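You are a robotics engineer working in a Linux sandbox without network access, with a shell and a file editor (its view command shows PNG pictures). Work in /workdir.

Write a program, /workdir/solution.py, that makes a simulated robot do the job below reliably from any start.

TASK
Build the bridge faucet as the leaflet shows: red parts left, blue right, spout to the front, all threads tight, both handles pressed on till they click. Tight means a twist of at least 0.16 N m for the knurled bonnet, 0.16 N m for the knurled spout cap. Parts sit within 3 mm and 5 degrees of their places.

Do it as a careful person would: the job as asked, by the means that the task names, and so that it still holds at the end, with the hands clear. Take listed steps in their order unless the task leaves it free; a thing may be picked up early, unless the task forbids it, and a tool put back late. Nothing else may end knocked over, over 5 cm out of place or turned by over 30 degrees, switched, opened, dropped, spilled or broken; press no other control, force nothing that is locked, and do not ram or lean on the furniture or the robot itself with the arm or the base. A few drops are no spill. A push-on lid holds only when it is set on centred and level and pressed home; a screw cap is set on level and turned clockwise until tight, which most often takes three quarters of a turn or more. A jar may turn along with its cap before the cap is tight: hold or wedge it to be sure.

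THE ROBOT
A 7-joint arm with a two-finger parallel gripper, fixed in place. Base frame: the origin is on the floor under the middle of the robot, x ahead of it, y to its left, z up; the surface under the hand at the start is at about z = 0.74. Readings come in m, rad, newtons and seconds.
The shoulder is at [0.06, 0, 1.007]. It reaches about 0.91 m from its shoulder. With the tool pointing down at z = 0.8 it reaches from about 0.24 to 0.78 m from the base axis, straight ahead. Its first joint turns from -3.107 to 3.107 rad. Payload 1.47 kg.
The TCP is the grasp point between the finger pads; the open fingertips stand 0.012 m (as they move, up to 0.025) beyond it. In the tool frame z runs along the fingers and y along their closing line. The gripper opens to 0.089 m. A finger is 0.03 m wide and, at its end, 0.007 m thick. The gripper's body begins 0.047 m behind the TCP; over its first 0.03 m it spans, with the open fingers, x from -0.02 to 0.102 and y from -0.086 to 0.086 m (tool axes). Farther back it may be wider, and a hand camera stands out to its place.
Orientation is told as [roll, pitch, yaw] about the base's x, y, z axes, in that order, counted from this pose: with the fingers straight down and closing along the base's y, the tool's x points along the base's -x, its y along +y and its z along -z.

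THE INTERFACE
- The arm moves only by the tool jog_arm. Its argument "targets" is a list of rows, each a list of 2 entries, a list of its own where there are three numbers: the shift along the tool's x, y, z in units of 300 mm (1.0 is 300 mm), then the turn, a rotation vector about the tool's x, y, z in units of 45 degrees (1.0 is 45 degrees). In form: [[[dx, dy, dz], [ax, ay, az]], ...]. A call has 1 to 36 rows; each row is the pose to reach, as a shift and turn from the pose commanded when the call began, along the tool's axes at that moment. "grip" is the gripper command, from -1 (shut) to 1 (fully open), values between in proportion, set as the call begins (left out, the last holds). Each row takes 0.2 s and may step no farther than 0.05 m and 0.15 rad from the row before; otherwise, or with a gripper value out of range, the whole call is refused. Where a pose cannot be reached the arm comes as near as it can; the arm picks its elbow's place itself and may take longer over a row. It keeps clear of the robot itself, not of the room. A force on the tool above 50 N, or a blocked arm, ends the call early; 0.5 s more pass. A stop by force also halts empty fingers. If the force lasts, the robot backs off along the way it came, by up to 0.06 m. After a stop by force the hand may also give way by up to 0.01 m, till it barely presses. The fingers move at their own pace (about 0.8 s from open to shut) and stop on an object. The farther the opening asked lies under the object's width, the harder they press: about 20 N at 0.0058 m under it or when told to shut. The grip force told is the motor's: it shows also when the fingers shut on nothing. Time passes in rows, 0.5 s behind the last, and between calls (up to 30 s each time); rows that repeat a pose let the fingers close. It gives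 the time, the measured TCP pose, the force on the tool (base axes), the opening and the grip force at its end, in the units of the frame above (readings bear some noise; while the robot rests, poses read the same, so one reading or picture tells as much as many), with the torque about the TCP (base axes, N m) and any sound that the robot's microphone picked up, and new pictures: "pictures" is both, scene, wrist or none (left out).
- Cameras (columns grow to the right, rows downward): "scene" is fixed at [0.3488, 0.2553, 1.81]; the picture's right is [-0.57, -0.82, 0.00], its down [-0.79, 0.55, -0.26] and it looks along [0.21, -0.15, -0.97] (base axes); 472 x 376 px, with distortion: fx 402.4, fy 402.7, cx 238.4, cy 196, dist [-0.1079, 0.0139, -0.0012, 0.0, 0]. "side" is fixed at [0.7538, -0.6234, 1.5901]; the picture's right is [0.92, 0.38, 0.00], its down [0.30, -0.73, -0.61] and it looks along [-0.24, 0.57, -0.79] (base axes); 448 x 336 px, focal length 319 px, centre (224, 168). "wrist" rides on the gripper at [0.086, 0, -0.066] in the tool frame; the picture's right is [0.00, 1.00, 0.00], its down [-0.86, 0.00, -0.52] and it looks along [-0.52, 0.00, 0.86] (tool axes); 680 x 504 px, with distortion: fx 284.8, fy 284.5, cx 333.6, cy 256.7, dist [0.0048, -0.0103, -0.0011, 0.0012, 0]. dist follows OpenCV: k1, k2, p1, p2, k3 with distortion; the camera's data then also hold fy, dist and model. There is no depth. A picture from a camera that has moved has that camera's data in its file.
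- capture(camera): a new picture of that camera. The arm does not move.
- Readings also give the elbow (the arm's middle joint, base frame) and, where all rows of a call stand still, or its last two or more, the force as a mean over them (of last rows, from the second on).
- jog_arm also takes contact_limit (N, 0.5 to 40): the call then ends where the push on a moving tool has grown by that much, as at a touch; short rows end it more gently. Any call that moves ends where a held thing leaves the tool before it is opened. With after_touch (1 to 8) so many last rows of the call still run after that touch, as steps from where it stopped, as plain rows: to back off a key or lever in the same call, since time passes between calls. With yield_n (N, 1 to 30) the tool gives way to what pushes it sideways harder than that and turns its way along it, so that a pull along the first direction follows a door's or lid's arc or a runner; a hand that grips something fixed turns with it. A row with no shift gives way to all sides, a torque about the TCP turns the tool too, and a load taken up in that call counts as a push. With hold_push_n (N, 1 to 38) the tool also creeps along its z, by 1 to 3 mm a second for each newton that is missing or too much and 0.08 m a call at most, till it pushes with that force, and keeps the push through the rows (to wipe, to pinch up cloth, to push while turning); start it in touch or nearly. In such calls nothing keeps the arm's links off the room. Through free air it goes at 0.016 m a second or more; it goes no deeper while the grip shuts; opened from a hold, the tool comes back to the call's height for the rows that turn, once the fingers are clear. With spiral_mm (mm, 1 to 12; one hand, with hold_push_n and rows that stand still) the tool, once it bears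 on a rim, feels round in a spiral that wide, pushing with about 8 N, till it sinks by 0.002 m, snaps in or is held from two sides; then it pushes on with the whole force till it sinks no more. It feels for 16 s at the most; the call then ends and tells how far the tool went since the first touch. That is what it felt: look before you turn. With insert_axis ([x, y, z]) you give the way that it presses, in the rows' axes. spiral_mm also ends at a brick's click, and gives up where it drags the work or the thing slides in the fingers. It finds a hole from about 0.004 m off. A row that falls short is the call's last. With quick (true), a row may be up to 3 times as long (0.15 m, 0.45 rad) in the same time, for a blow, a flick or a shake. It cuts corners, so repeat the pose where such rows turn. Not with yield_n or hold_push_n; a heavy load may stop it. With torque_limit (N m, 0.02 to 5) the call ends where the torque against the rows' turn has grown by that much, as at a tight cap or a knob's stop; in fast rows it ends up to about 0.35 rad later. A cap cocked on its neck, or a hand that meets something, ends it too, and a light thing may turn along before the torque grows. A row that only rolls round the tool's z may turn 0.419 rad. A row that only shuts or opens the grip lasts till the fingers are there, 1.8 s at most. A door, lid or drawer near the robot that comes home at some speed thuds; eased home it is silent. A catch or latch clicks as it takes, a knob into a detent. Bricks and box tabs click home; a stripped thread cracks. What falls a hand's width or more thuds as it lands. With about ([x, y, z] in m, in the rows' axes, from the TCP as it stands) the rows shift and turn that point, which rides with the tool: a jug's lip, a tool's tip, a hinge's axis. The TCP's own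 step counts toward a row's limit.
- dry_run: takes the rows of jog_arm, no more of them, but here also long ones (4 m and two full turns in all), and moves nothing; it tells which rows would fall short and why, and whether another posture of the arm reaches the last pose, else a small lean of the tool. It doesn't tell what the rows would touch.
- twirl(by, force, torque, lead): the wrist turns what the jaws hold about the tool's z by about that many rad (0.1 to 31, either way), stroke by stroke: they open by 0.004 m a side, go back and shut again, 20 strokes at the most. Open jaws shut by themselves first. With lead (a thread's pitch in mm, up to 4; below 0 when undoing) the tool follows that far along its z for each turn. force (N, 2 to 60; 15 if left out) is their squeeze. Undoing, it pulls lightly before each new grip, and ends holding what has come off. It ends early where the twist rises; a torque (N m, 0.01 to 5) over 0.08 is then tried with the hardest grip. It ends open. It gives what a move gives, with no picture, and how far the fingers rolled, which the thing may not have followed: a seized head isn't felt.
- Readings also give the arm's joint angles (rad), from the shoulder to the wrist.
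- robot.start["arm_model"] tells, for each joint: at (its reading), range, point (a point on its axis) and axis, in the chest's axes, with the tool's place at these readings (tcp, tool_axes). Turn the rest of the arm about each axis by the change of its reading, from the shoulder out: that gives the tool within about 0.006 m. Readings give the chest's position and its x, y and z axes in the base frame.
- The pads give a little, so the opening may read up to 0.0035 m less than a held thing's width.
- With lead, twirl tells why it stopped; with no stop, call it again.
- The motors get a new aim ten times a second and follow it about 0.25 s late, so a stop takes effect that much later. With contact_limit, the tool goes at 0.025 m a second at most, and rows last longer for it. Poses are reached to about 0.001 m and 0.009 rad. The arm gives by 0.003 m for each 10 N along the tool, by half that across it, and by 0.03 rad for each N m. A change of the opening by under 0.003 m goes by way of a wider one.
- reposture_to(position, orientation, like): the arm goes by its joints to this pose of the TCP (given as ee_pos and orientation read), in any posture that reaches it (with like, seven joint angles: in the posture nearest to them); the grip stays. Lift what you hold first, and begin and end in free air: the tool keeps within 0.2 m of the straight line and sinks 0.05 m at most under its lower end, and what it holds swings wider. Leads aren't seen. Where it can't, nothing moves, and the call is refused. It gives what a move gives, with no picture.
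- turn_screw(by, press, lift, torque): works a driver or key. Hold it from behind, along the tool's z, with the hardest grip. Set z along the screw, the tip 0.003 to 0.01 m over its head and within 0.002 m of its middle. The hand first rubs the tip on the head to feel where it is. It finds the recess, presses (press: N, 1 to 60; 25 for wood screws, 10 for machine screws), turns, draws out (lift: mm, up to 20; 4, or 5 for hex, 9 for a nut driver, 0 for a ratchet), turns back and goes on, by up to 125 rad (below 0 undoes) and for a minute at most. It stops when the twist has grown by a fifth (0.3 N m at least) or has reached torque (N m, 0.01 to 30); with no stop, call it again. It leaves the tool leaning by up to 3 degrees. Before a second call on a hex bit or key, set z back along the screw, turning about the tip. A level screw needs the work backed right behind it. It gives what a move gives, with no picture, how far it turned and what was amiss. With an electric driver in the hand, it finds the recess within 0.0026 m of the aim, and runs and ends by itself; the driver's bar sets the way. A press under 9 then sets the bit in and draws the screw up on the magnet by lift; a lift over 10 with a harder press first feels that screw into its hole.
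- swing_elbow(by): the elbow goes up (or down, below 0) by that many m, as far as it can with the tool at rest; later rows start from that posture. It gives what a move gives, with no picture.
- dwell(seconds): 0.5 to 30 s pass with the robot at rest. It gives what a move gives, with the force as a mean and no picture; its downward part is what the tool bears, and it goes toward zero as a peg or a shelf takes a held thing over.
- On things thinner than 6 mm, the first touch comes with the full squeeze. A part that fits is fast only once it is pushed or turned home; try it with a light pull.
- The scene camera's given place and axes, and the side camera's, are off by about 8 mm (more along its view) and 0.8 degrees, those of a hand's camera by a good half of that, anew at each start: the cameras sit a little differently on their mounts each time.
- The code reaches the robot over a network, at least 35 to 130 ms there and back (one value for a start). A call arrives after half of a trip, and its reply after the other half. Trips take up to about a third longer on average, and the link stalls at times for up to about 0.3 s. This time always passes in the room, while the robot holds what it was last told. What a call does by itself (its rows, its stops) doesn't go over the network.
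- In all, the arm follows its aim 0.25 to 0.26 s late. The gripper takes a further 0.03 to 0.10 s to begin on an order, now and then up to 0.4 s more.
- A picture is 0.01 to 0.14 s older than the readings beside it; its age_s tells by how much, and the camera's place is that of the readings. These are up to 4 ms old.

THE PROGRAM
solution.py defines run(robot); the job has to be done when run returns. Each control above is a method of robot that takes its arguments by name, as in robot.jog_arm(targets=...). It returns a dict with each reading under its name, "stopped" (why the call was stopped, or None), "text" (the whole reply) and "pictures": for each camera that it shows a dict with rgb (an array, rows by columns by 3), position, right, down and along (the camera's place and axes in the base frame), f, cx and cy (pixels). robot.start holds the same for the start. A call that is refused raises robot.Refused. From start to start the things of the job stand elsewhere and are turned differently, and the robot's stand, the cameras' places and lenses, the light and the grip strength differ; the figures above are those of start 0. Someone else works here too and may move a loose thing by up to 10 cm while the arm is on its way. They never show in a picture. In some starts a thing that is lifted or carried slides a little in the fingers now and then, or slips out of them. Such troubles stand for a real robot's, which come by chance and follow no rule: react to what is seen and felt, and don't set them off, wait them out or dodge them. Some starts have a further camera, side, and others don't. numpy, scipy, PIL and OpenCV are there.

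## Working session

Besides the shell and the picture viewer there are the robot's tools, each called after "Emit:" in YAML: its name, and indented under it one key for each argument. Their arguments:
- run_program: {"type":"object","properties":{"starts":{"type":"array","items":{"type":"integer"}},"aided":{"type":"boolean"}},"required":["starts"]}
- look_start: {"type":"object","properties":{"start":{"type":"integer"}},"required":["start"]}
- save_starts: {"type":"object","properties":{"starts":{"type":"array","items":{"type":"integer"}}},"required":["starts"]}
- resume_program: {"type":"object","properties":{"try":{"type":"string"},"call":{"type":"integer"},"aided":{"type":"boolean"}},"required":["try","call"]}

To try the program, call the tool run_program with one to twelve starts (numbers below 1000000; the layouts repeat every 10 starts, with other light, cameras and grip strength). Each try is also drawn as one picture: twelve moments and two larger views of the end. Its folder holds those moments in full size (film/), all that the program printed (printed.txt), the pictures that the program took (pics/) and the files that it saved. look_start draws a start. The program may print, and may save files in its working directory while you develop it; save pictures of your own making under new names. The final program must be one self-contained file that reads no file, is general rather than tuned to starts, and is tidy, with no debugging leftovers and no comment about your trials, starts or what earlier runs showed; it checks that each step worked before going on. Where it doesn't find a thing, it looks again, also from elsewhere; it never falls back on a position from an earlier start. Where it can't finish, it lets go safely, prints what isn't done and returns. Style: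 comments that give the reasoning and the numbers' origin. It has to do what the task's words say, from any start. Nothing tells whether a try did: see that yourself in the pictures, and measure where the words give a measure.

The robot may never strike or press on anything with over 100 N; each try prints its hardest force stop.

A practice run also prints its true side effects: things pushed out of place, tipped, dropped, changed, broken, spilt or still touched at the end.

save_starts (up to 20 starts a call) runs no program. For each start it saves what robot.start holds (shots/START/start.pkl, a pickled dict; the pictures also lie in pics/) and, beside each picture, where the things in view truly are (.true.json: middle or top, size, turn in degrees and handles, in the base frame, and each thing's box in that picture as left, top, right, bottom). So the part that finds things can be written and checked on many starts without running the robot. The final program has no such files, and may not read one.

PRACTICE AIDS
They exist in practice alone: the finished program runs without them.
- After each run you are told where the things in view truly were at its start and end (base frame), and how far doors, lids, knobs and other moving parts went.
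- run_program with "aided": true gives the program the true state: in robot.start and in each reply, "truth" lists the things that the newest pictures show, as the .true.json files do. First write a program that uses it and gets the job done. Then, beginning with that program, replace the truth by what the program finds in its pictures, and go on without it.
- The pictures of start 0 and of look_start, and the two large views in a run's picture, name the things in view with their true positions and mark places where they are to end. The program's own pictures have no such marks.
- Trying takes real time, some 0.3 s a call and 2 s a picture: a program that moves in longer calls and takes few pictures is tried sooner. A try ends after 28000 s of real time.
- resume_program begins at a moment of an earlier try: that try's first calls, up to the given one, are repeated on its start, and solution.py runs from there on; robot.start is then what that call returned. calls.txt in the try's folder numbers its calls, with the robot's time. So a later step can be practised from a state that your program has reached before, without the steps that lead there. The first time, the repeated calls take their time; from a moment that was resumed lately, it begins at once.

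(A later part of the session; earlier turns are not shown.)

```bash
cd /workdir && ls && wc -l src/*.py && cat mk.sh build.sh lg.sh cl.sh && cat src/1_geometry.py
```

```text
__pycache__
build.sh
cl.sh
dev
lg.sh
mk.sh
pics
runs
shots
solution.py
src
start0
tmp
  256 src/1_geometry.py
  308 src/2_vision.py
  198 src/3_scene.py
  172 src/4_arm.py
  210 src/5_planner.py
  353 src/6_task.py
 1497 total
#!/bin/bash
# dev build: solution.py = src + hooks (+ optional extra file)
cd /workdir; ./build.sh; cat dev/sol.py dev/hooks.py $1 > solution.py; python3 -m py_compile solution.py
#!/bin/bash
cd /workdir; cat src/*.py > dev/sol.py
#!/bin/bash
# condensed log from the first INSTALL on
sed -n '/^INSTALL/,$p' /workdir/runs/$1/log.txt | grep -vE '^    #|^(LOCATE|FETCH|PUT_ON|INSPECT)' | sed -E 's/ +/ /g; s/\[ /[/g; s/ at \[[^]]*\]//; s/ real [0-9]+//; s/TRUTH/T/' | awk '/^ steer/{printf "%s;", $2; next}1' | cut -c1-170
#!/bin/bash
# calls a..b of a run
awk -v a=$2 -v b=$3 '/^    #/{n=substr($1,2)+0; if(n>=a&&n<=b) print}' /workdir/runs/$1/log.txt | sed -E "s/ +/ /g; s/\[ /[/g; s/q357 \[[^]]*\]//; s/'contact_limit': /cl/; s/'pictures': 'wrist'/pic/; s/'grip': /g/; s/'torque_limit': /tl/; s/STOP stopped in /STOP /; s/: the force on the tool changed.*//; s/,//g" | cut -c1-170
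"""Builds the bridge faucet in the leaflet's order: cartridges, bonnets, collar, spout, cap, handles.

Everything is found with the wrist camera, whose mounting error is first worked out from
its own pictures. Parts are located by fitting their outlines, on the table, in the hand
and on the faucet. Moves are checked against a height map of the table.

Poses are 4 x 4 matrices in metres. Shapes are written in mm, as measured in close
pictures; a part's origin is the middle of its underside and its z is its axis.
"""
import itertools
from dataclasses import dataclass
from functools import cached_property, lru_cache
from types import SimpleNamespace

import cv2
import numpy as np
from scipy.optimize import least_squares
from scipy.spatial.transform import Rotation

MM = 0.001
DEG = np.pi / 180
X, Y, Z = np.eye(3)
inv, norm = np.linalg.inv, np.linalg.norm


class Trouble(Exception):
    """A step did not work; the caller looks again and retries."""


# ---------------------------------------------------------------- poses

def shift(by):
    pose = np.eye(4)
    pose[:3, 3] = by
    return pose


def turn(rotvec, about=(0, 0, 0)):
    pose = np.eye(4)
    pose[:3, :3] = cv2.Rodrigues(np.array(rotvec, float))[0]
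    pose[:3, 3] = about - pose[:3, :3] @ about
    return pose


def place(pose, points):
    return np.asarray(points) @ pose[:3, :3].T + pose[:3, 3]


def rotvec_of(pose):
    return Rotation.from_matrix(pose[:3, :3]).as_rotvec()


def tilt_of(pose):
    return np.arccos(np.clip(pose[2, 2], -1, 1))


def heading_of(vector):
    return np.arctan2(vector[1], vector[0])


def spin_of(pose):
    """The turn about z that is left when the tilt is taken out."""
    return np.arctan2(pose[1, 0] - pose[0, 1], pose[0, 0] + pose[1, 1])


def wrap(angle, period=2 * np.pi):
    return (angle + period / 2) % period - period / 2


def unit(vectors):
    return vectors / norm(vectors, axis=-1, keepdims=True)


def line(start, end, step, turn_step=0.12):
    """Evenly spaced poses after start, up to end."""
    way = inv(start) @ end
    rotvec = rotvec_of(way)
    count = max(1, int(np.ceil(max(norm(way[:3, 3]) / step, norm(rotvec) / turn_step))))
    return [start @ shift(way[:3, 3] * k / count) @ turn(rotvec * k / count)
            for k in range(1, count + 1)]


# ---------------------------------------------------------------- shapes

def lathe(profile, at=(0, 0, 0), rotvec=(0, 0, 0)):
    """Points on a convex turned piece, from its (radius, height) pairs."""
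    angle = np.linspace(0, 2 * np.pi, 32, endpoint=False)
    points = [np.c_[r * np.cos(angle), r * np.sin(angle), np.full(32, z)] for r, z in profile]
    return place(shift(at) @ turn(rotvec), np.vstack(points)) * MM


def box(xs, ys, zs):
    return np.array(list(itertools.product(xs, ys, zs))) * MM


def tube(path, radius):
    """Convex pieces of a bent tube whose middle line lies in the y-z plane."""
    rings = [lathe([(radius, 0)], point, X * np.arctan2(-way[1], way[2]))
             for point, way in zip(path, np.gradient(path, axis=0))]
    return [np.vstack(pair) for pair in zip(rings, rings[1:])]


@dataclass(eq=False)
class Hold:
    """A place where a part can be pinched."""
    centre: tuple               # mm
    width: float                # m
    depths: tuple               # how far the fingertips may pass the centre, in mm, best first
    heading: float = 0          # degrees from the part's y to the closing line
    for_fitting: bool = True    # else it only serves to turn the part over

    def grip(self, slant=0, edge=0, depth=None):
        """The tool's pose in the part's frame: slanted about the closing line, and with the
        centre so far towards the pads' edge."""
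        depth = (depth or self.depths[0]) * MM
        return (shift(np.array(self.centre) * MM) @ turn(Z * self.heading * DEG) @ turn(Y * (np.pi + slant))
                @ shift((-edge, 0, depth - fingertip(self.width))))

    @property
    def opening(self):
        return self.width + 16 * MM


@dataclass(eq=False)
class Shape:
    pieces: list                # convex point sets whose union is the thing
    spine: np.ndarray           # points well inside it, in its main colour
    holds: tuple = ()
    mouths: tuple = ()          # rims within the outline: radius, height, and the cosine of the
                                # line of sight with z beyond which they show
    rests: tuple = (0,)         # tilts in degrees in which it can lie, or lean on a board's edge
    lay_downs: tuple = ()       # tilts at which letting go brings it nearer to upright, best first
    period: float = 0           # it looks the same after this turn about z; 0 if it is round

    @cached_property
    def points(self):
        return np.vstack(self.pieces)

    @cached_property
    def middle(self):
        return self.spine.mean(0)

    @cached_property
    def spins(self):
        return [turn(Z * angle) for angle in np.arange(0, 6.28, self.period or 15 * DEG)]


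def spine(*points):
    return np.array(points) * MM


def bend(y, z, radius, start):
    """A quarter circle in the y-z plane, anticlockwise from this angle."""
    return [(0, y + radius * np.cos(a), z + radius * np.sin(a)) for a in np.linspace(start, start + 90, 5) * DEG]


NECK = np.array([(0, -12, 17.7), (0, -26, 17.7), *bend(-41, 38.7, 21, 180)[::-1], (0, -62, 54), (0, -62, 70),
                 *bend(-91, 85.5, 29, 0), *bend(-107, 85.5, 29, 90), (0, -136, 66)])
SLAB = box((-135, 135), (-80.5, 35.5), (0, 22))
BOARD = 14 * MM                 # thickness of the boards that parts are laid out on

CARTRIDGE = Shape([lathe([(7.5, 0), (8.5, 1.5), (8.5, 34)]), lathe([(4.8, 34), (4.8, 72.5), (3.3, 74)])],
                  spine((0, 0, 20)), holds=(Hold((0, 0, 52), 9.6 * MM, (10, 6, 4)),), rests=(0, 92))
BONNET = Shape([lathe([(19.3, 0), (20, 1.5), (19.8, 15), (18, 24), (15.3, 29), (12.5, 32), (9, 34)])],
               spine((0, 0, 16)), holds=(Hold((0, 0, 11), 39 * MM, (7, 4)),),
               mouths=((6.2, 33.3, 0.35), (14.7, 0.3, -0.35), (19, 0, -0.35), (5.7, 30, -0.94)),
               rests=(0, 25, 60, 95, 148), lay_downs=(0, 15, 30, 90))
COLLAR = Shape([lathe([(15.5, 0), (18, 4), (18, 10), (15.5, 14)])],
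               spine((0, 0, 7)), holds=(Hold((0, 0, 8), 35 * MM, (5, 3)),),
               mouths=((9.2, 14, 0.35), (15.5, 14, 0.35), (9.2, 0, -0.35), (15.5, 0, -0.35)),
               rests=(0, 35, 90), lay_downs=(0, 20, 40))
CAP = Shape([lathe([(13, 0), (15, 2), (15, 14), (6.8, 18)]), lathe([(6.8, 18), (9.8, 25), (6.8, 32), (1.5, 36)])],
            spine((0, 0, 13)), holds=(Hold((0, 0, 10), 29.5 * MM, (7, 4)),), mouths=((5, 0, -0.35),),
            rests=(0, 30, 75, 114), lay_downs=(0, 15, 30))
HANDLE = Shape([lathe([(10.6, 0), (13, 29), (12, 30)])]
               + [place(turn(Z * k * np.pi / 2), lathe(profile, (0, 0, 20.5), Y * np.pi / 2)) for k in range(4)
                  for profile in ([(4.4, 9), (4.2, 19.5)], [(4.2, 19.5), (6.5, 23.5), (6.5, 28), (2.5, 31)])],
               spine((0, 0, 18)), rests=(0, 50, 180), lay_downs=(0, 15, 50, 75), period=np.pi / 2,
               holds=(Hold((0, 0, 20.5), 62 * MM, (10, 5)),
                      *(Hold((13, 13, 20.5), 50 * MM, (8, 4), heading, False) for heading in (45, 225))))
# The spout is pinched at its upright neck, over its centre of mass: held by the sleeve it
# would swing round. The first hold puts the camera over the sleeve; the others are for a
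# spout that lies on its side.
SPOUT = Shape([lathe([(15.1, 0), (15.8, 1), (15.8, 39), (15.1, 40)]), *tube(NECK, 8.5),
               lathe([(10.5, 52), (10.5, 66)], (0, -136, 0))],
              spine((0, 0, 10), (0, 0, 30), *NECK[1::2]), rests=(0, 90, -90), period=2 * np.pi,
              mouths=((9.2, 40, 0.35), (15.1, 40, 0.35)),
              holds=(Hold((0, -65, 76), 18 * MM, (10,), -90),
                     *(Hold((0, -62, 62), 18 * MM, (7, 4), heading) for heading in (0, 180))))
# The body's origin is on the table under the riser. The leaflet's view from above has the
# slab's wide side (-y) in front, so left is -x.
BODY = Shape([lathe(profile, (x, 0, 0)) for x in (-100, 100) for profile in (
                 [(28, 20), (28, 23), (12, 34)], [(12, 34), (12, 71)], [(19, 71), (19, 108)],
                 [(13.5, 108), (13.5, 116.5), (12, 118)])]
             + [lathe([(10, -90), (10, 90)], (0, 0, 82), Y * np.pi / 2), lathe([(12, 66), (17, 74), (17, 100)]),
                lathe([(19, 108), (19, 112)]), lathe([(7.7, 112), (7.7, 166)]), lathe([(3.8, 166), (3.8, 178)])],
             spine(*[(x, 0, 82) for x in range(-100, 101, 25)],
                   *[(x, 0, z) for x in (-100, 100) for z in (30, 55)]), period=2 * np.pi)


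@dataclass(eq=False)
class Seat:
    """How a part goes on; heights are those of its underside over the table."""
    top: float                  # it clears what it goes over or into
    entry: float                # the close fit begins
    rest: float                 # it is home, or sits on its thread
    push: float                 # N; a greater push on the way means that it has caught
    thread: float = 0           # how far it sinks in the three turns of its thread


@dataclass(eq=False)
class Part:
    name: str
    shape: Shape
    colour: str
    across: float = 0           # its place along the bridge
    seat: Seat = None
    pose: np.ndarray = None     # where it was last seen or put; None if not known
    fitted: bool = False        # it sits on the faucet

    @property
    def middle(self):
        return place(self.pose, self.shape.middle)


def fingertip(width):
    """How far the fingertips stand beyond the TCP: the fingers swing on 55 mm links, from
    12 mm when fully open to 25 mm at an opening of 18 mm."""
    return np.sqrt((55 * MM) ** 2 - (width / 2 - 9 * MM) ** 2) - 30 * MM


def finger_boxes(width):
    """Pad, shank, knuckle and outer link of both fingers, in the tool frame."""
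    half, tip = width / 2 / MM, fingertip(width) / MM
    finger = [box((-15, 15), (half, half + 7), (tip - 10, tip)),
              box((-15, 15), (half, half + 13), (tip - 40, tip - 10)),
              box((-15, 15), (half, half + 22), (tip - 54, tip - 40)),
              box((-15, 15), (half + 5, half + 36), (tip - 68, tip - 54)),
              box((-7, 7), (half + 5, half + 52), (tip - 100, tip - 68))]
    return finger + [corners * (1, -1, 1) for corners in finger]


PALM = [box((-24, 24), (-54, 54), (-90, -47)), box((-55, 38), (-54, 54), (-175, -90))]
CAMERA_BOXES = [box((70, 110), (-15, 15), (-100, -60)), box((38, 70), (-7, 7), (-125, -92))]


@lru_cache
def hand_points(width):
    """Points on the hand, closer together than the thinnest obstacle is wide."""
    points = []
    for corners in finger_boxes(width) + PALM + CAMERA_BOXES:
        low, high = corners.min(0), corners.max(0)
        ticks = [np.linspace(a, b, int((b - a) / (8 * MM)) + 2) for a, b in zip(low, high)]
        grid = np.array(list(itertools.product(*ticks)))
        points.append(grid[((grid == low) | (grid == high)).any(1)])
    return np.vstack(points)
```

```bash
cd /workdir && cat src/2_*.py
```

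```text
# ---------------------------------------------------------------- pictures

def ramp(value, low, high):
    return np.clip((value - low) / (high - low), 0, 1)


def chroma(rgb):
    """log(R/G) and log(G/B), which hardly change with brightness; the 8 tames dark noise."""
    logs = np.log(rgb.astype(np.float32) + 8)
    return logs[..., :2] - logs[..., 1:]


def sample(image, pixels):
    return cv2.remap(image, pixels.astype(np.float32), None, cv2.INTER_LINEAR,
                     borderMode=cv2.BORDER_REPLICATE)


@dataclass
class Camera:
    """What is learnt about the wrist camera at this start."""
    error: np.ndarray           # its true pose in the frame of the told one
    wood: np.ndarray            # chroma of the table; other colours are counted from it


class View:
    """A wrist picture, taken at rest."""

    def __init__(self, picture, camera, tool, width):
        self.rgb, self.camera, self.tool, self.width = picture["rgb"], camera, tool, width
        self.told = shift(picture["position"])
        axes = np.column_stack([picture["right"], picture["down"], picture["along"]])
        self.told[:3, :3] = Rotation.from_matrix(axes).as_matrix()
        self.focal = np.array([picture["f"], picture.get("fy", picture["f"])])
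        self.centre = np.array([picture["cx"], picture["cy"]]) - 0.5     # as array indices
        self.dist = np.array(picture.get("dist", np.zeros(5)), float)
        self.size = np.array(self.rgb.shape[1::-1])

    @property
    def eye(self):
        return self.told @ self.camera.error

    def project(self, points):
        eye = self.eye
        local = (points - eye[:3, 3]) @ eye[:3, :3]
        depth = np.maximum(local[..., 2], 0.005)
        x, y = local[..., 0] / depth, local[..., 1] / depth
        k1, k2, p1, p2, k3 = self.dist
        r2 = np.minimum(x * x + y * y, 3)       # the polynomial holds only up to the picture's corners
        gain = 1 + r2 * (k1 + r2 * (k2 + r2 * k3)) + np.clip(2 * p1 * y + 2 * p2 * x, -0.1, 0.1)
        return np.stack([x * gain + p2 * r2, y * gain + p1 * r2], -1) * self.focal + self.centre

    def rays(self, pixels):
        """Unit rays in the camera's frame."""
        flat = cv2.undistortPoints(((pixels - self.centre) / self.focal)[:, None], np.eye(3), self.dist)
        return unit(np.c_[flat[:, 0], np.ones(len(flat))])

    def paint(self, mask, pieces, pose):
        for piece in pieces:
            pixels = self.project(place(pose, piece)).round().astype(np.int32)
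            cv2.fillConvexPoly(mask, cv2.convexHull(pixels), 1)

    def unhidden(self, others=(), before=None):
        """1 where neither the hand, nor the picture's border, nor the other parts hide things; of
        these, if a point is given, only the pieces that lie before it."""
        hidden = np.ones(self.rgb.shape[:2], np.uint8)
        hidden[1:-1, 1:-1] = 0
        self.paint(hidden, PALM[:1] + finger_boxes(self.width), self.tool)
        eye = self.eye[:3, 3]
        far = np.inf if before is None else norm(before - eye)
        for part in others:
            self.paint(hidden, [piece for piece in part.shape.pieces
                                if norm(place(part.pose, piece.mean(0)) - eye) < far], part.pose)
        return 1 - cv2.dilate(hidden, np.ones((7, 7))).astype(np.float32)

    def shows(self, point):
        return sample(self.unhidden(), self.project(point)[None, None])[0, 0] > 0.9

    @cached_property
    def colours(self):
        """How much each pixel looks like each material, from 0 to 1.

        Counted from the wood's chroma, brass lies near (0.05, 0.4), red (0.8, -0.1), blue
        (-0.45, -0.7), the boards (-0.29, -0.26) and white (-0.15, -0.15). Shade and glare
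        move wood along the line b = 1.3 a. The ramps lie midway between these clusters.
        """
        rgb = cv2.GaussianBlur(self.rgb.astype(np.float32), (0, 0), 0.6)
        a, b = np.moveaxis(chroma(rgb) - self.camera.wood, -1, 0)
        yellow = b - 1.3 * a
        # White has no colour of its own: it has far more blue light than its surroundings.
        around = cv2.medianBlur(np.ascontiguousarray(self.rgb[..., 2]), 71)
        bright = np.log((rgb[..., 2] + 8) / (around.astype(np.float32) + 8))
        return {
            "brass": ramp(yellow, 0.1, 0.26) * ramp(b, -0.16, -0.04),
            "glint": ramp(rgb[..., 1], 215, 240) * ramp(bright, -0.1, 0.1) * ramp(b, -0.36, -0.28),
            "red": ramp(a - np.maximum(b, 0), 0.15, 0.4),
            "blue": ramp(-b, 0.36, 0.52),
            "white": ramp(bright, 0.08, 0.3) * ramp(-b, 0.02, 0.1) * ramp(b, -0.36, -0.28),
            "board": ramp(-a, 0.2, 0.25) * ramp(b, -0.42, -0.34) * ramp(-b, 0.14, 0.2),
            "wood": ramp(a, -0.1, -0.05) * ramp(-abs(yellow), -0.2, -0.12),
            "peg": ramp(a, -0.15, 0),
        }

    @cached_property
    def contrast(self):
        """Channels in which edges are sought; colour counts more than light, which shadows share."""
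        r, g, b = np.moveaxis(self.rgb.astype(np.float32), -1, 0)
        return np.dstack([(r + g + b) / 3, 2.5 * (r - g), 2.5 * (g - b)])

    @cached_property
    def features(self):
        grey = cv2.cvtColor(self.rgb, cv2.COLOR_RGB2GRAY)
        sift = cv2.SIFT_create(2500, contrastThreshold=0.01)
        points, descriptors = sift.detectAndCompute(grey, self.unhidden().astype(np.uint8))
        # SIFT doubles the picture first, which puts its points a quarter pixel too far.
        return self.rays(np.array([point.pt for point in points]) - 0.25), descriptors


def calibrate(views):
    """The camera's mounting error, at which the rays to a feature seen in two views meet,
    and those features' places."""
    pairs, rays = [], []
    for i, j in itertools.combinations(range(len(views)), 2):
        (rays_i, marks_i), (rays_j, marks_j) = views[i].features, views[j].features
        for best, second in cv2.BFMatcher().knnMatch(marks_i, marks_j, k=2):
            if best.distance < 0.7 * second.distance:
                pairs.append((i, j))
                rays.append((rays_i[best.queryIdx], rays_j[best.trainIdx]))
    if len(pairs) < 200:
        raise Trouble("too few features to calibrate the camera")
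    pairs, rays = np.array(pairs), np.array(rays)
    told = np.array([view.told for view in views])

    def meet(error, chosen):
        eyes = (told @ shift(error[:3]) @ turn(error[3:]))[pairs[chosen]]
        first, second = np.einsum("nkij,nkj->kni", eyes[..., :3, :3], rays[chosen])
        base, across = eyes[:, 1, :3, 3] - eyes[:, 0, :3, 3], np.cross(first, second)
        sine = norm(across, axis=1) + 1e-9
        depths = [(np.cross(base, ray) * across).sum(1) / sine ** 2 for ray in (second, first)]
        miss = (base * across).sum(1) / sine / np.hypot(*depths) * views[0].focal[0]
        sound = (sine > 0.15) & (np.minimum(*depths) > 0.1) & (np.maximum(*depths) < 1)
        return miss, eyes[:, 0, :3, 3] + first * depths[0][:, None], sound

    error = np.zeros(6)
    for gate in (16, 3, 0.8):       # px; false matches drop out as the estimate sharpens
        miss, _, sound = meet(error, slice(None))
        chosen = sound & (abs(miss) < gate)
        error = least_squares(lambda guess: meet(guess, chosen)[0], error,
                              loss="cauchy", f_scale=gate / 4, x_scale=0.01).x
    return shift(error[:3]) @ turn(error[3:]), meet(error, chosen)[1]


# ---------------------------------------------------------------- fitting outlines

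def trace(pixels, points, gap):
    """Evenly spaced points on the convex hull of a projected point set, with outward normals."""
    order = cv2.convexHull(pixels.astype(np.float32), returnPoints=False)[:, 0]
    order = np.append(order, order[0])
    sides = np.diff(pixels[order], axis=0)
    lengths = norm(sides, axis=1) + 1e-9
    ends = np.cumsum(lengths)
    along = np.arange(0, ends[-1], gap)
    side = np.searchsorted(ends, along)
    share = ((ends[side] - along) / lengths[side])[:, None]
    return (points[order[side]] * share + points[order[side + 1]] * (1 - share),
            sides[side, ::-1] * (1, -1) / lengths[side, None], pixels[order])


def outline(shape, pose, view):
    """Points on the silhouette and on the mouths that face the camera, their normals in the
    picture, and which of them are on the silhouette."""
    points = place(pose, shape.points)
    pixels = view.project(points).clip(-50, view.size + 50)
    corner, span = pixels.min(0) - 3, np.ptp(pixels, axis=0) + 7
    gap = max(1.5, span.max() / 60)
    cuts = np.cumsum([len(piece) for piece in shape.pieces])[:-1]
    traced = [trace(*piece, gap) for piece in zip(np.split(pixels, cuts), np.split(points, cuts))]
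    mask = np.zeros((span[::-1] * 3).astype(int), np.uint8)       # thirds of a pixel
    for _, _, hull in traced:
        cv2.fillConvexPoly(mask, ((hull - corner) * 3).round().astype(np.int32), 1)
    points, normals = (np.vstack([piece[k] for piece in traced]) for k in (0, 1))
    outside = sample(mask, ((view.project(points) + 0.7 * normals - corner) * 3)[None])[0] == 0
    points, normals = points[outside], normals[outside]
    count = len(points)
    for radius, height, cosine in shape.mouths:
        ring = place(pose, lathe([(radius, height)]))
        if unit(view.eye[:3, 3] - ring.mean(0)) @ pose[:3, 2] / cosine > 1:
            more, more_normals, _ = trace(view.project(ring), ring, min(gap, 2.5))
            points, normals = np.vstack([points, more]), np.vstack([normals, more_normals])
    return points, normals, np.arange(len(points)) < count


ANY_WAY = (1, 1, 1, 1, 1, 1)        # how freely a fit may shift and turn along x, y, z
UPRIGHT = (1, 1, 1, 0, 0, 1)
RESTING = (1, 1, 0, 0, 0, 1)


class Fitter:
    """Fits a part's outline to a few views."""

    def __init__(self, part, views, others=(), held=False):
        self.shape, self.views, self.held = part.shape, views, held
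        self.loose = not (held or part.fitted)
        colours = [part.colour]
        if part.colour == "brass" or part.shape is CARTRIDGE:       # a cartridge's stem is brass
            colours += ["brass", "glint"]
        self.inside = [np.max([view.colours[colour] for colour in colours], 0) for view in views]
        self.unhidden = [view.unhidden(others, part.middle if others and part.fitted else None) for view in views]

    def edges(self, pose, reach):
        """For each view that shows the outline, its visible points and the strength of an edge
        at every quarter pixel within reach along their normals."""
        for index, view in enumerate(self.views):
            points, normals, outer = outline(self.shape, pose, view)
            if len(points) < 8:
                continue
            pixels = view.project(points)
            seen = sample(self.unhidden[index], pixels[None])[0] > 0.9
            share = seen.mean()
            if self.shape is CARTRIDGE and not self.held and tilt_of(pose) < 20 * DEG:
                seen &= points[:, 2] > pose[2, 3] + 21 * MM         # its foot is in a holder or a post
            if (seen & outer).sum() < 8:
                continue
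            steps = np.arange(-reach - 3, reach + 3.1, 0.25)
            across = pixels[seen, None] + normals[seen, None] * steps[:, None]
            profile = sample(view.contrast, across)
            # The change over 1.5 px, against the brightness there ...
            change = norm(profile[:, 15:-9] - profile[:, 9:-15], axis=2) / (profile[..., 0].mean(1)[:, None] + 30)
            # ... and the part's colour in the 3 px inside less that in the 3 px outside.
            colour = sample(self.inside[index], across)
            total = np.cumsum(colour, axis=1)
            drop = (total[:, 11:-13] + total[:, 12:-12] - total[:, :-24] - total[:, 23:-1]) / 11
            yield SimpleNamespace(view=view, share=share, points=points[seen], normals=normals[seen],
                                  outer=outer[seen], steps=steps[12:-12], colour=colour,
                                  strength=np.tanh(change) + 0.6 * drop * outer[seen, None])

    def refine(self, pose, reaches=(10, 8, 5, 4, 3, 2), freedom=ANY_WAY, frame=None, stiffness=0):
        """Robust Gauss-Newton steps that move the outline onto the edges.

        Freedom is told along and about the axes of frame, by default upright in the part's
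        middle; a unit step is 1 mm or 0.04 rad. Stiffness holds the fit to the given pose
        in the ways that the views hardly show.
        """
        scale, total = np.array(freedom) * np.repeat([MM, 0.04], 3), np.zeros(6)
        for reach in reaches:
            *axes, pivot = (shift(place(pose, self.shape.middle)) if frame is None else frame)[:3].T
            axes, rows, misses, weights = np.array(axes), [], [], []
            for edge in self.edges(pose, reach):
                points, project = edge.points, edge.view.project
                moves = np.concatenate([np.broadcast_to(axes[:, None], (3, *points.shape)),
                                        np.cross(axes[:, None], points - pivot)]) * scale[:, None, None]
                rows.append(((project(points + moves) - project(points)) * edge.normals).sum(2).T)
                misses.append(edge.steps[edge.strength.argmax(1)])
                weights.append(ramp(edge.strength.max(1), 0.08, 0.4))
            if not rows:
                break
            rows, misses, weights = np.vstack(rows), np.concatenate(misses), np.concatenate(weights)
            step = np.zeros(6)
            for spread in (reach, reach / 2, reach / 4, reach / 4, reach / 4):
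                weighted = rows.T * weights / (1 + ((misses - rows @ step) / spread) ** 2)
                step = np.linalg.solve(weighted @ rows + (0.2 * reach + stiffness) * np.eye(6),
                                       weighted @ misses - stiffness * total)
            total += step
            pose = shift((step * scale)[:3] @ axes) @ turn((step * scale)[3:] @ axes, pivot) @ pose
        return pose

    def score(self, pose):
        """About the share of the silhouette that lies on an edge; a third does by chance. Mouths
        add to it or take from it, and a loose part must stand out in its own colour."""
        hits, colour, seen = 0, 0, 0
        for edge in self.edges(pose, 4):
            near = edge.strength[:, abs(edge.steps) <= 0.75].max(1)
            hit = ramp(near / (edge.strength.max(1) + 1e-6), 0.6, 0.9) * ramp(near, 0.08, 0.2)
            hits += edge.share * (hit[edge.outer].sum() + 1.5 * (hit[~edge.outer] - 0.4).sum()) / len(hit) \
                * (len(hit) / edge.outer.sum()) ** 0.7
            colour += edge.share * (edge.colour[edge.outer, 8:24].mean() - edge.colour[edge.outer, -20:].mean())
            seen += edge.share
        if not seen:
            return 0
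        stands_out = ramp(colour / seen, -0.05, 0.35) if self.loose else 1
        return hits / max(seen, 0.6 * min(len(self.views), 2)) * stands_out

    def best(self, guesses, freedom=ANY_WAY, doubt=lambda pose: 0):
        """The best score, less the doubt about its pose, that the guesses lead to, and that pose."""
        # The first steps only shift, lest a guess that is merely off lose its orientation.
        shifts = np.multiply(freedom, (1, 1, 1, 0.1, 0.1, 0.3))
        rough = [self.refine(self.refine(pose, (10, 7), shifts), (5, 4), freedom) for pose in guesses]
        rough.sort(key=self.score, reverse=True)
        fine = [self.refine(pose, (5, 3, 3, 2, 2), freedom) for pose in rough[:6]]
        return max(((self.score(pose) - doubt(pose), pose) for pose in fine), key=lambda pair: pair[0])

    def in_hand(self, expected):
        """Where a held part is. It can only slide between the pads and pivot about their line,
        which the camera sees as a shift up or down, so the edges that run across tell."""
        view = self.views[0]
        pinch = view.tool @ shift(Z * (fingertip(view.width) - 12 * MM))

        def match(pose):
            return sum(np.average(edge.strength.max(1), weights=edge.normals[:, 1] ** 2 + 0.1)
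                       for edge in self.edges(pose, 0.5))

        fits = []
        for drop, angle in itertools.product((0, -3, 3, 6, 9, 13), (0, -6, 6, -13, 13)):
            guess = shift(-Z * drop * MM) @ pinch @ turn(Y * angle * DEG) @ inv(pinch) @ expected
            pose = self.refine(guess, (6, 4, 2, 2), (0.2, 0.3, 0.7, 0.1, 0.4, 0.2), pinch, 10)
            fits.append((match(pose) * (1 - 0.015 * abs(drop) - 0.01 * abs(angle)), pose))
        return max(fits, key=lambda pair: pair[0])
```

```bash
cd /workdir && cat src/3_*.py src/4_*.py
```

```text
# ---------------------------------------------------------------- the table

class Grid:
    """Cells over the table: all that the arm can reach in front of it, and a rim beyond."""

    def __init__(self, cell):
        self.cell, self.corner = cell, np.array([0.1, -0.95])
        self.shape = (round(1.0 / cell), round(1.9 / cell))
        self.xy = np.moveaxis(np.indices(self.shape), 0, -1) * cell + self.corner

    def index(self, points):
        cells = ((points[..., :2] - self.corner) / self.cell).round().astype(int)
        return tuple(np.moveaxis(cells.clip(0, np.array(self.shape) - 1), -1, 0))

    def polygon(self, points):
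        """The footprint of a convex point set, for OpenCV's drawing."""
        return cv2.convexHull(np.column_stack(self.index(points)[::-1]).astype(np.int32))

    def disc(self, radius):
        return cv2.getStructuringElement(cv2.MORPH_ELLIPSE, (2 * round(radius / self.cell) + 1,) * 2)

    def votes(self, views, colour, heights, others=()):
        """For each height, the colour's mean over the views that see a cell there. It is high
        only where the views agree; one view alone counts half."""
        total = np.zeros((len(heights), *self.shape, 2), np.float32)
        for view in views:
            unhidden = view.unhidden(others)
            image = np.dstack([view.colours[colour] * unhidden, unhidden])
            for level, height in zip(total, heights):
                level += sample(image, view.project(np.dstack([self.xy, np.broadcast_to(height, self.shape)])))
        return total[..., 0] / np.maximum(total[..., 1], 2)


COARSE, FINE = Grid(4 * MM), Grid(2 * MM)


def wider_than(mask, width):
    return cv2.morphologyEx(mask.astype(np.uint8), cv2.MORPH_OPEN, FINE.disc(width / 2))


def stand_on(heights, pieces, pose):
    """Raises a height map to the tops of these pieces."""
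    layer = np.zeros_like(heights)
    for points in sorted((place(pose, piece) for piece in pieces), key=lambda points: points[:, 2].max()):
        cv2.fillConvexPoly(layer, FINE.polygon(points), points[:, 2].max())
    return np.maximum(heights, layer)


class Scene:
    """Where the faucet body, the parts and the obstacles are."""

    def __init__(self, parts):
        self.parts, self.body = parts, Part("faucet body", BODY, "brass", fitted=True)
        self.table = 0.74                                           # as told; measured later
        self.ground = np.full(FINE.shape, self.table, np.float32)   # table, boards and slab
        self.furniture = self.ground + 0.2                          # with pegs, leaflet and walls

    def known(self, but=None):
        return [part for part in [self.body, *self.parts] if part.pose is not None and part is not but]

    def heights(self, but=None):
        heights = self.furniture
        for part in self.known(but):
            heights = stand_on(heights, part.shape.pieces, part.pose)
        return heights

    def lay(self, shape, turned, spot):
        """The pose of a shape that is turned so and rests on the ground with its middle over spot."""
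        pose = turned @ shift(-shape.middle)
        lowest = place(pose, shape.points)[:, 2].min()
        return shift(np.append(spot[:2], self.ground[FINE.index(spot)] - lowest)) @ pose

    def ways_to_lie(self, shape, spot):
        for tilt in shape.rests:
            if tilt % 180:      # a tipped handle lies on two arms, hence the 45 degrees
                turns = [turn(Z * heading * DEG) @ turn(Y * tilt * DEG) @ turn(Z * 45 * DEG)
                         for heading in range(0, 360, 30 if shape is CARTRIDGE else 45)]
            else:
                turns = [turn(Z * heading * DEG) @ turn(Y * tilt * DEG)
                         for heading in ((0, 30, 60) if shape.period else (0,))]
            yield from (self.lay(shape, turned, spot) for turned in turns)

    def fit_loose(self, part, views, guesses):
        """The best score and pose of a part that should neither float nor sink into the ground."""
        low, high = cv2.erode(self.ground, FINE.disc(4 * MM)), cv2.dilate(self.ground, FINE.disc(4 * MM))

        def doubt(pose):
            points = place(pose, part.shape.points)
            cells = FINE.index(points)
            off = max((points[:, 2] - high[cells]).min(), (low[cells] - points[:, 2]).max())
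            return 0.15 * ramp(off, 1.5 * MM, 5 * MM)

        fitter = Fitter(part, views, self.known(part))
        score, pose = fitter.best(guesses, doubt=doubt)
        if part.shape is COLLAR and pose[2, 2] < 0:         # both its faces are alike
            pose = pose @ turn(X * np.pi, COLLAR.middle)
        if part.shape is not SPOUT and tilt_of(pose) < 20 * DEG:
            # Standing flat is by far the likeliest, and pins down three of the six numbers.
            upright = self.lay(part.shape, turn(Z * heading_of(pose[:, 0])), place(pose, part.shape.middle))
            flat = fitter.best([upright], RESTING)
            if flat[0] > score - 0.08:
                return flat
        return score, pose

    def seat_of(self, part, height):
        return self.body.pose @ shift((part.across, 0, height))

    def spots(self, part, views):
        """Likely places of a small part, best first: its colour, just over the ground."""
        cells = FINE.index(COARSE.xy)
        level = self.ground[cells] + min(part.shape.middle[2], 14 * MM)
        votes = COARSE.votes(views, part.colour, [level], self.known(part))[0]
        votes = cv2.GaussianBlur(votes ** 2 * (cv2.dilate(self.furniture[cells], COARSE.disc(0.008)) < self.table + 0.05), (0, 0), 2)
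        peaks = np.argwhere((votes == cv2.dilate(votes, COARSE.disc(0.02))) & (votes > 0.04))
        peaks = sorted(map(tuple, peaks), key=lambda peak: -votes[peak])[:5]
        return [np.append(COARSE.xy[peak], level[peak]) for peak in peaks]

    def sweeps(self, part, views):
        """Likely poses of a long part: where its spine, lying in any way, meets most colour."""
        levels = np.arange(0.01, 0.14, 0.01)
        volume = COARSE.votes(views, part.colour, self.table + levels, self.known(part)) ** 2
        found = []
        for tilt, heading in itertools.product(part.shape.rests, range(0, 360, 5)):
            turned = turn(Z * heading * DEG) @ turn(Y * tilt * DEG)
            lowest = min(0, place(turned, part.shape.points)[:, 2].min())
            for support in (0,) if part is self.body else (0, BOARD):
                pose = shift(Z * (support - lowest)) @ turned
                match = sum(np.roll(volume[abs(levels - point[2]).argmin()],
                                    -(point[:2] / COARSE.cell).round().astype(int), (0, 1))
                            for point in place(pose, part.shape.spine))
                cell = np.unravel_index(match.argmax(), match.shape)
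                found.append((match.max(), shift(np.append(COARSE.xy[cell], self.table)) @ pose))
        return [pose for _, pose in sorted(found, key=lambda pair: -pair[0])[:4]]

    def candidates(self, part, views):
        """Scores and poses that the part may have, best first, apart from what known parts explain."""
        if len(part.shape.spine) > 1:
            return [self.fit_loose(part, views, self.sweeps(part, views))]
        found = []
        for spot in self.spots(part, views):
            nearest = sorted((view for view in views if view.shows(spot)),
                             key=lambda view: norm(view.eye[:3, 3] - spot))[:3]
            found.append(self.fit_loose(part, nearest, self.ways_to_lie(part.shape, spot)))
        return sorted(found, key=lambda pair: -pair[0])

    def find_body(self, views):
        """The brass is the same from both sides, so the slab's speckles tell where the front is."""
        def speckle(pose):
            strip = place(pose, np.mgrid[-120:120:2, -76:-44:2, 20:21].reshape(3, -1).T * MM)
            return sum(np.median(abs(np.diff(sample(view.contrast, view.project(strip)[None])[0, :, 0])))
                       for view in views)

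        score, pose = Fitter(self.body, views).best(self.sweeps(self.body, views), UPRIGHT)
        return score, max(pose, pose @ turn(Z * np.pi), key=speckle)

    def map_ground(self, views):
        """The boards are the large blue-grey rectangles. What is wider than a part and no view
        shows as table, board or slab is taken to be tall."""
        ground = np.full(FINE.shape, self.table, np.float32)
        boards = wider_than(FINE.votes(views, "board", [self.table + BOARD], self.known())[0] > 0.45, 0.016)
        for contour in cv2.findContours(boards, cv2.RETR_EXTERNAL, cv2.CHAIN_APPROX_SIMPLE)[0]:
            if cv2.contourArea(contour) * FINE.cell ** 2 > 0.01:
                corners = cv2.boxPoints(cv2.minAreaRect(contour)).round().astype(np.int32)
                cv2.fillConvexPoly(ground, corners, self.table + BOARD)
        self.furniture = self.ground = stand_on(ground, [SLAB], self.body.pose)
        covered = cv2.dilate(self.heights(), FINE.disc(0.012)) > self.table + MM
        bare = FINE.votes(views, "wood", [self.table], self.known())[0] > 0.25
        own_stand = norm(FINE.xy, axis=2) < 0.42
        _, patches = cv2.connectedComponents(wider_than(bare | covered | own_stand, 0.03))
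        tall = wider_than(patches != patches[FINE.index(self.body.pose[:3, 3])], 0.07)
        # The leaflet leans back by 20 degrees; 16 are granted to whatever faces the robot.
        rise = np.zeros_like(ground)
        for row in range(1, len(rise)):
            rise[row] = tall[row] * (rise[row - 1] + FINE.cell / np.tan(16 * DEG))
        self.furniture = self.ground + rise + tall * np.float32(0.05)
        self.furniture[norm(FINE.xy - SHOULDER[:2], axis=2) < 0.11] = SHOULDER[2] + 0.08      # the arm's foot

    def map_pegs(self, views):
        """The boards carry wooden holders and pegs, up to 12 mm or up to 34 mm high."""
        on_board = (abs(self.ground - self.table - BOARD) < MM).astype(np.uint8)
        low, high = FINE.votes(views, "peg", self.table + BOARD + np.array([0.008, 0.022]), self.known()) > 0.55
        pegs = cv2.erode(on_board, FINE.disc(0.014)) * low * np.where(high, 0.035, 0.013).astype(np.float32)
        self.furniture = np.maximum(self.furniture, self.ground + cv2.dilate(pegs, FINE.disc(0.002)))

    def free_spots(self, part):
        """Level places within easy reach and clear of other things, best first."""
        heights = self.heights(part)
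        steps = cv2.morphologyEx(heights, cv2.MORPH_GRADIENT, FINE.disc(FINE.cell)) > MM
        level, clear = (cv2.distanceTransform(mask.astype(np.uint8), cv2.DIST_L2, 3) * FINE.cell
                        for mask in (~steps, heights < self.table + 0.06))
        merit = np.minimum(level, 0.1) + 0.5 * np.minimum(clear, 0.25) - 0.5 * abs(norm(FINE.xy, axis=2) - 0.5)
        merit[(FINE.xy[..., 0] < 0.4) | (abs(FINE.xy[..., 1]) > 0.4)] = -1      # well inside the table
        for _ in range(3):
            spot = FINE.xy[np.unravel_index(merit.argmax(), FINE.shape)]
            merit[norm(FINE.xy - spot, axis=2) < 0.12] = -1
            yield spot


# ---------------------------------------------------------------- the arm

SHOULDER = np.array([0.06, 0, 1.007])
TOOL_AT_ZERO = np.diag([-1.0, 1, -1])       # the tool's axes at orientation (0, 0, 0)
WIDE_OPEN = 89 * MM


def outward(point):
    return unit((point[:3] - SHOULDER) * (1, 1, 0))


def lean_out(pose, angle):
    """Swings the fingers away from the robot about the TCP, which lengthens the reach."""
    return turn(np.cross(outward(pose[:3, 3]), Z) * angle, pose[:3, 3]) @ pose


def pointing_down(point, lean=0, roll=0):
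    """At roll 0 the camera is on the far side and the last joint in mid-range."""
    return lean_out(shift(point) @ turn(Z * (heading_of(outward(point)) + roll)) @ turn(X * np.pi), lean)


class Chain:
    """The arm's kinematics, from the model that the robot tells."""

    def __init__(self, start):
        model = start["arm_model"]
        chest, tool = shift(start["chest position"]), shift(model["tcp"])
        chest[:3, :3], tool[:3, :3] = np.transpose(start["chest axes"]), np.transpose(model["tool_axes"])
        self.at, self.tool = np.array(model["at"]), chest @ tool
        self.points, self.axes = place(chest, model["point"]), unit(model["axis"] @ chest[:3, :3].T)
        self.low, self.high = (np.array(model["range"]) + (0.1, -0.1)).T

    def forward(self, joints):
        """The tool's pose, and a point and the axis of each joint."""
        pose, points, axes = np.eye(4), [], []
        for point, axis, angle in zip(self.points, self.axes, joints - self.at):
            points.append(place(pose, point))
            axes.append(pose[:3, :3] @ axis)
            pose = pose @ turn(axis * angle, point)
        return pose @ self.tool, np.array(points), np.array(axes)

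    def follow(self, pose, joints):
        """The joints at which the arm arrives at pose from these, by least motion as in a jog;
        None if it doesn't, or only with the elbow all but straight."""
        for _ in range(40):
            tool, points, axes = self.forward(joints)
            miss = np.append(pose[:3, 3] - tool[:3, 3], 0.3 * rotvec_of(pose @ inv(tool)))
            if norm(miss) < 0.3 * MM:
                bend = np.cross(unit(points[3] - points[1]), unit(points[5] - points[3])) @ axes[3]
                return joints if abs(bend) > 0.25 else None
            rates = np.vstack([np.cross(axes, tool[:3, 3] - points).T, 0.3 * axes.T])
            step = np.zeros(7)
            for _ in range(2):      # the second time without joints that press on their stops
                rates[:, (joints + step < self.low) & (step < 0) | (joints + step > self.high) & (step > 0)] = 0
                step = rates.T @ np.linalg.solve(rates @ rates.T + 1e-4 * np.eye(6), miss)
                step *= min(1, 0.3 / (abs(step).max() + 1e-9))
            joints = np.clip(joints + step, self.low, self.high)
        return None

    def solve(self, pose):
        """A posture with the elbow up, from a start with the arm in the target's plane."""
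        wrist = place(pose, -0.25 * Z)
        if norm(wrist - SHOULDER) > 0.72:       # upper arm, forearm and the wrist's offset
            return None
        joints = np.array([heading_of(outward(wrist)), 0, 0, 1.8, 0, 1.3, 0])
        joints[6] = spin_of(inv(self.forward(joints)[0]) @ pose)
        return self.follow(pose, np.clip(joints, self.low, self.high))


class Arm:
    """The robot's controls in terms of poses. Moves return why they stopped, or None."""

    def __init__(self, robot):
        self.robot, self.reading, self.chain = robot, robot.start, Chain(robot.start)
        self.offset = np.zeros(3)       # of the position readings against the camera's
        self.camera = Camera(np.eye(4), np.zeros(2))
        self.mount = None               # the camera's pose in the tool frame
        self.heard = ""

    @property
    def pose(self):
        pose = shift(self.reading["ee_pos"] + self.offset)
        pose[:3, :3] = Rotation.from_euler("xyz", self.reading["orientation"]).as_matrix() @ TOOL_AT_ZERO
        return pose

    @property
    def joints(self):
        return np.array(self.reading["joint angles"])

    @property
    def width(self):
        return self.reading["width"]

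    def call(self, control, **arguments):
        try:
            self.reading = getattr(self.robot, control)(**arguments)
        except self.robot.Refused as refusal:
            raise Trouble(f"{control} was refused: {refusal}") from refusal
        self.heard += f" {self.reading.get('heard', '')}"
        return self.reading["stopped"]

    def jog(self, poses, **options):
        """Rows count from the measured pose, so each call also makes up for the last one's miss."""
        poses = [self.pose, *poses]
        for first in range(0, len(poses) - 1, 36):
            ways = inv(poses[first]) @ poses[first + 1:first + 37]
            rows = [[(way[:3, 3] / 0.3).tolist(), (rotvec_of(way) / (45 * DEG)).tolist()] for way in ways.round(9)]
            stopped = self.call("jog_arm", targets=rows, **options)
            if stopped:
                return stopped
        return None

    def feel(self, path, limit=8, step=5 * MM):
        """Goes along the path slowly enough to stop at a touch."""
        corners = [self.pose, *path]
        return self.jog([pose for pair in zip(corners, corners[1:]) for pose in line(*pair, step, 0.05)],
                        contact_limit=limit)

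    def repose(self, joints):
        """Short legs, as only in those the joints are sure to go straight."""
        legs = int(abs(joints - self.joints)[:6].max() / 0.7) + 1
        for posture in np.linspace(self.joints, joints, legs + 1)[1:]:
            pose = self.chain.forward(posture)[0]
            orientation = Rotation.from_matrix(pose[:3, :3] @ TOOL_AT_ZERO).as_euler("xyz")
            if stopped := self.call("reposture_to", position=(pose[:3, 3] - self.offset).tolist(),
                                    orientation=orientation.tolist(), like=posture.tolist()):
                return stopped
        return None

    def carry(self, joints):
        """The same way as repose, but at 0.1 m/s, so that a part that slips out isn't thrown."""
        poses, posture = [self.pose], self.joints
        for step in np.linspace(posture, joints, int(abs(joints - posture).max() / 0.01) + 2):
            pose = self.chain.forward(step)[0]
            if len(line(poses[-1], pose, 0.018, 0.1)) > 1 and posture is not None:
                poses.append(pose)
                posture = self.chain.follow(pose, posture)
        if posture is None or abs(posture - joints).max() > 0.5:
            return self.repose(joints)
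        return self.jog(poses[1:] + [pose])

    def steer(self, point, target, tolerance):
        """Brings a point that rides with the tool over the target. The joints stick and slip in
        steps of about 1 mm, so it takes some nudges till one ends close enough."""
        for _ in range(14):
            miss = target - place(self.pose, point)
            if norm(miss[:2]) < tolerance and abs(miss[2]) < 1.2 * MM:
                return
            self.jog(line(self.pose, shift(0.7 * miss) @ self.pose, 5 * MM))
            tolerance *= 1.05

    def open_to(self, width):
        self.jog([self.pose], grip=min(1, 2 * width / WIDE_OPEN - 1))

    def look(self):
        """A still row first, as a picture may be older than its readings."""
        self.jog([self.pose], pictures="wrist")
        return View(self.reading["pictures"]["wrist"], self.camera, self.pose, self.width)

    def calibrate(self, views):
        """Learns the camera's error and the readings' offset; gives the features' places."""
        self.camera.error, points = calibrate(views)
        turns = np.vstack([np.c_[view.tool[:3, :3], np.eye(3)] for view in views])
        levers = np.concatenate([view.told[:3, 3] - view.tool[:3, 3] for view in views])
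        change = np.linalg.lstsq(turns, levers, rcond=None)[0][3:]
        self.offset += change
        for view in views:
            view.tool = shift(change) @ view.tool
        self.mount = inv(views[0].tool) @ views[0].eye
        return points
```

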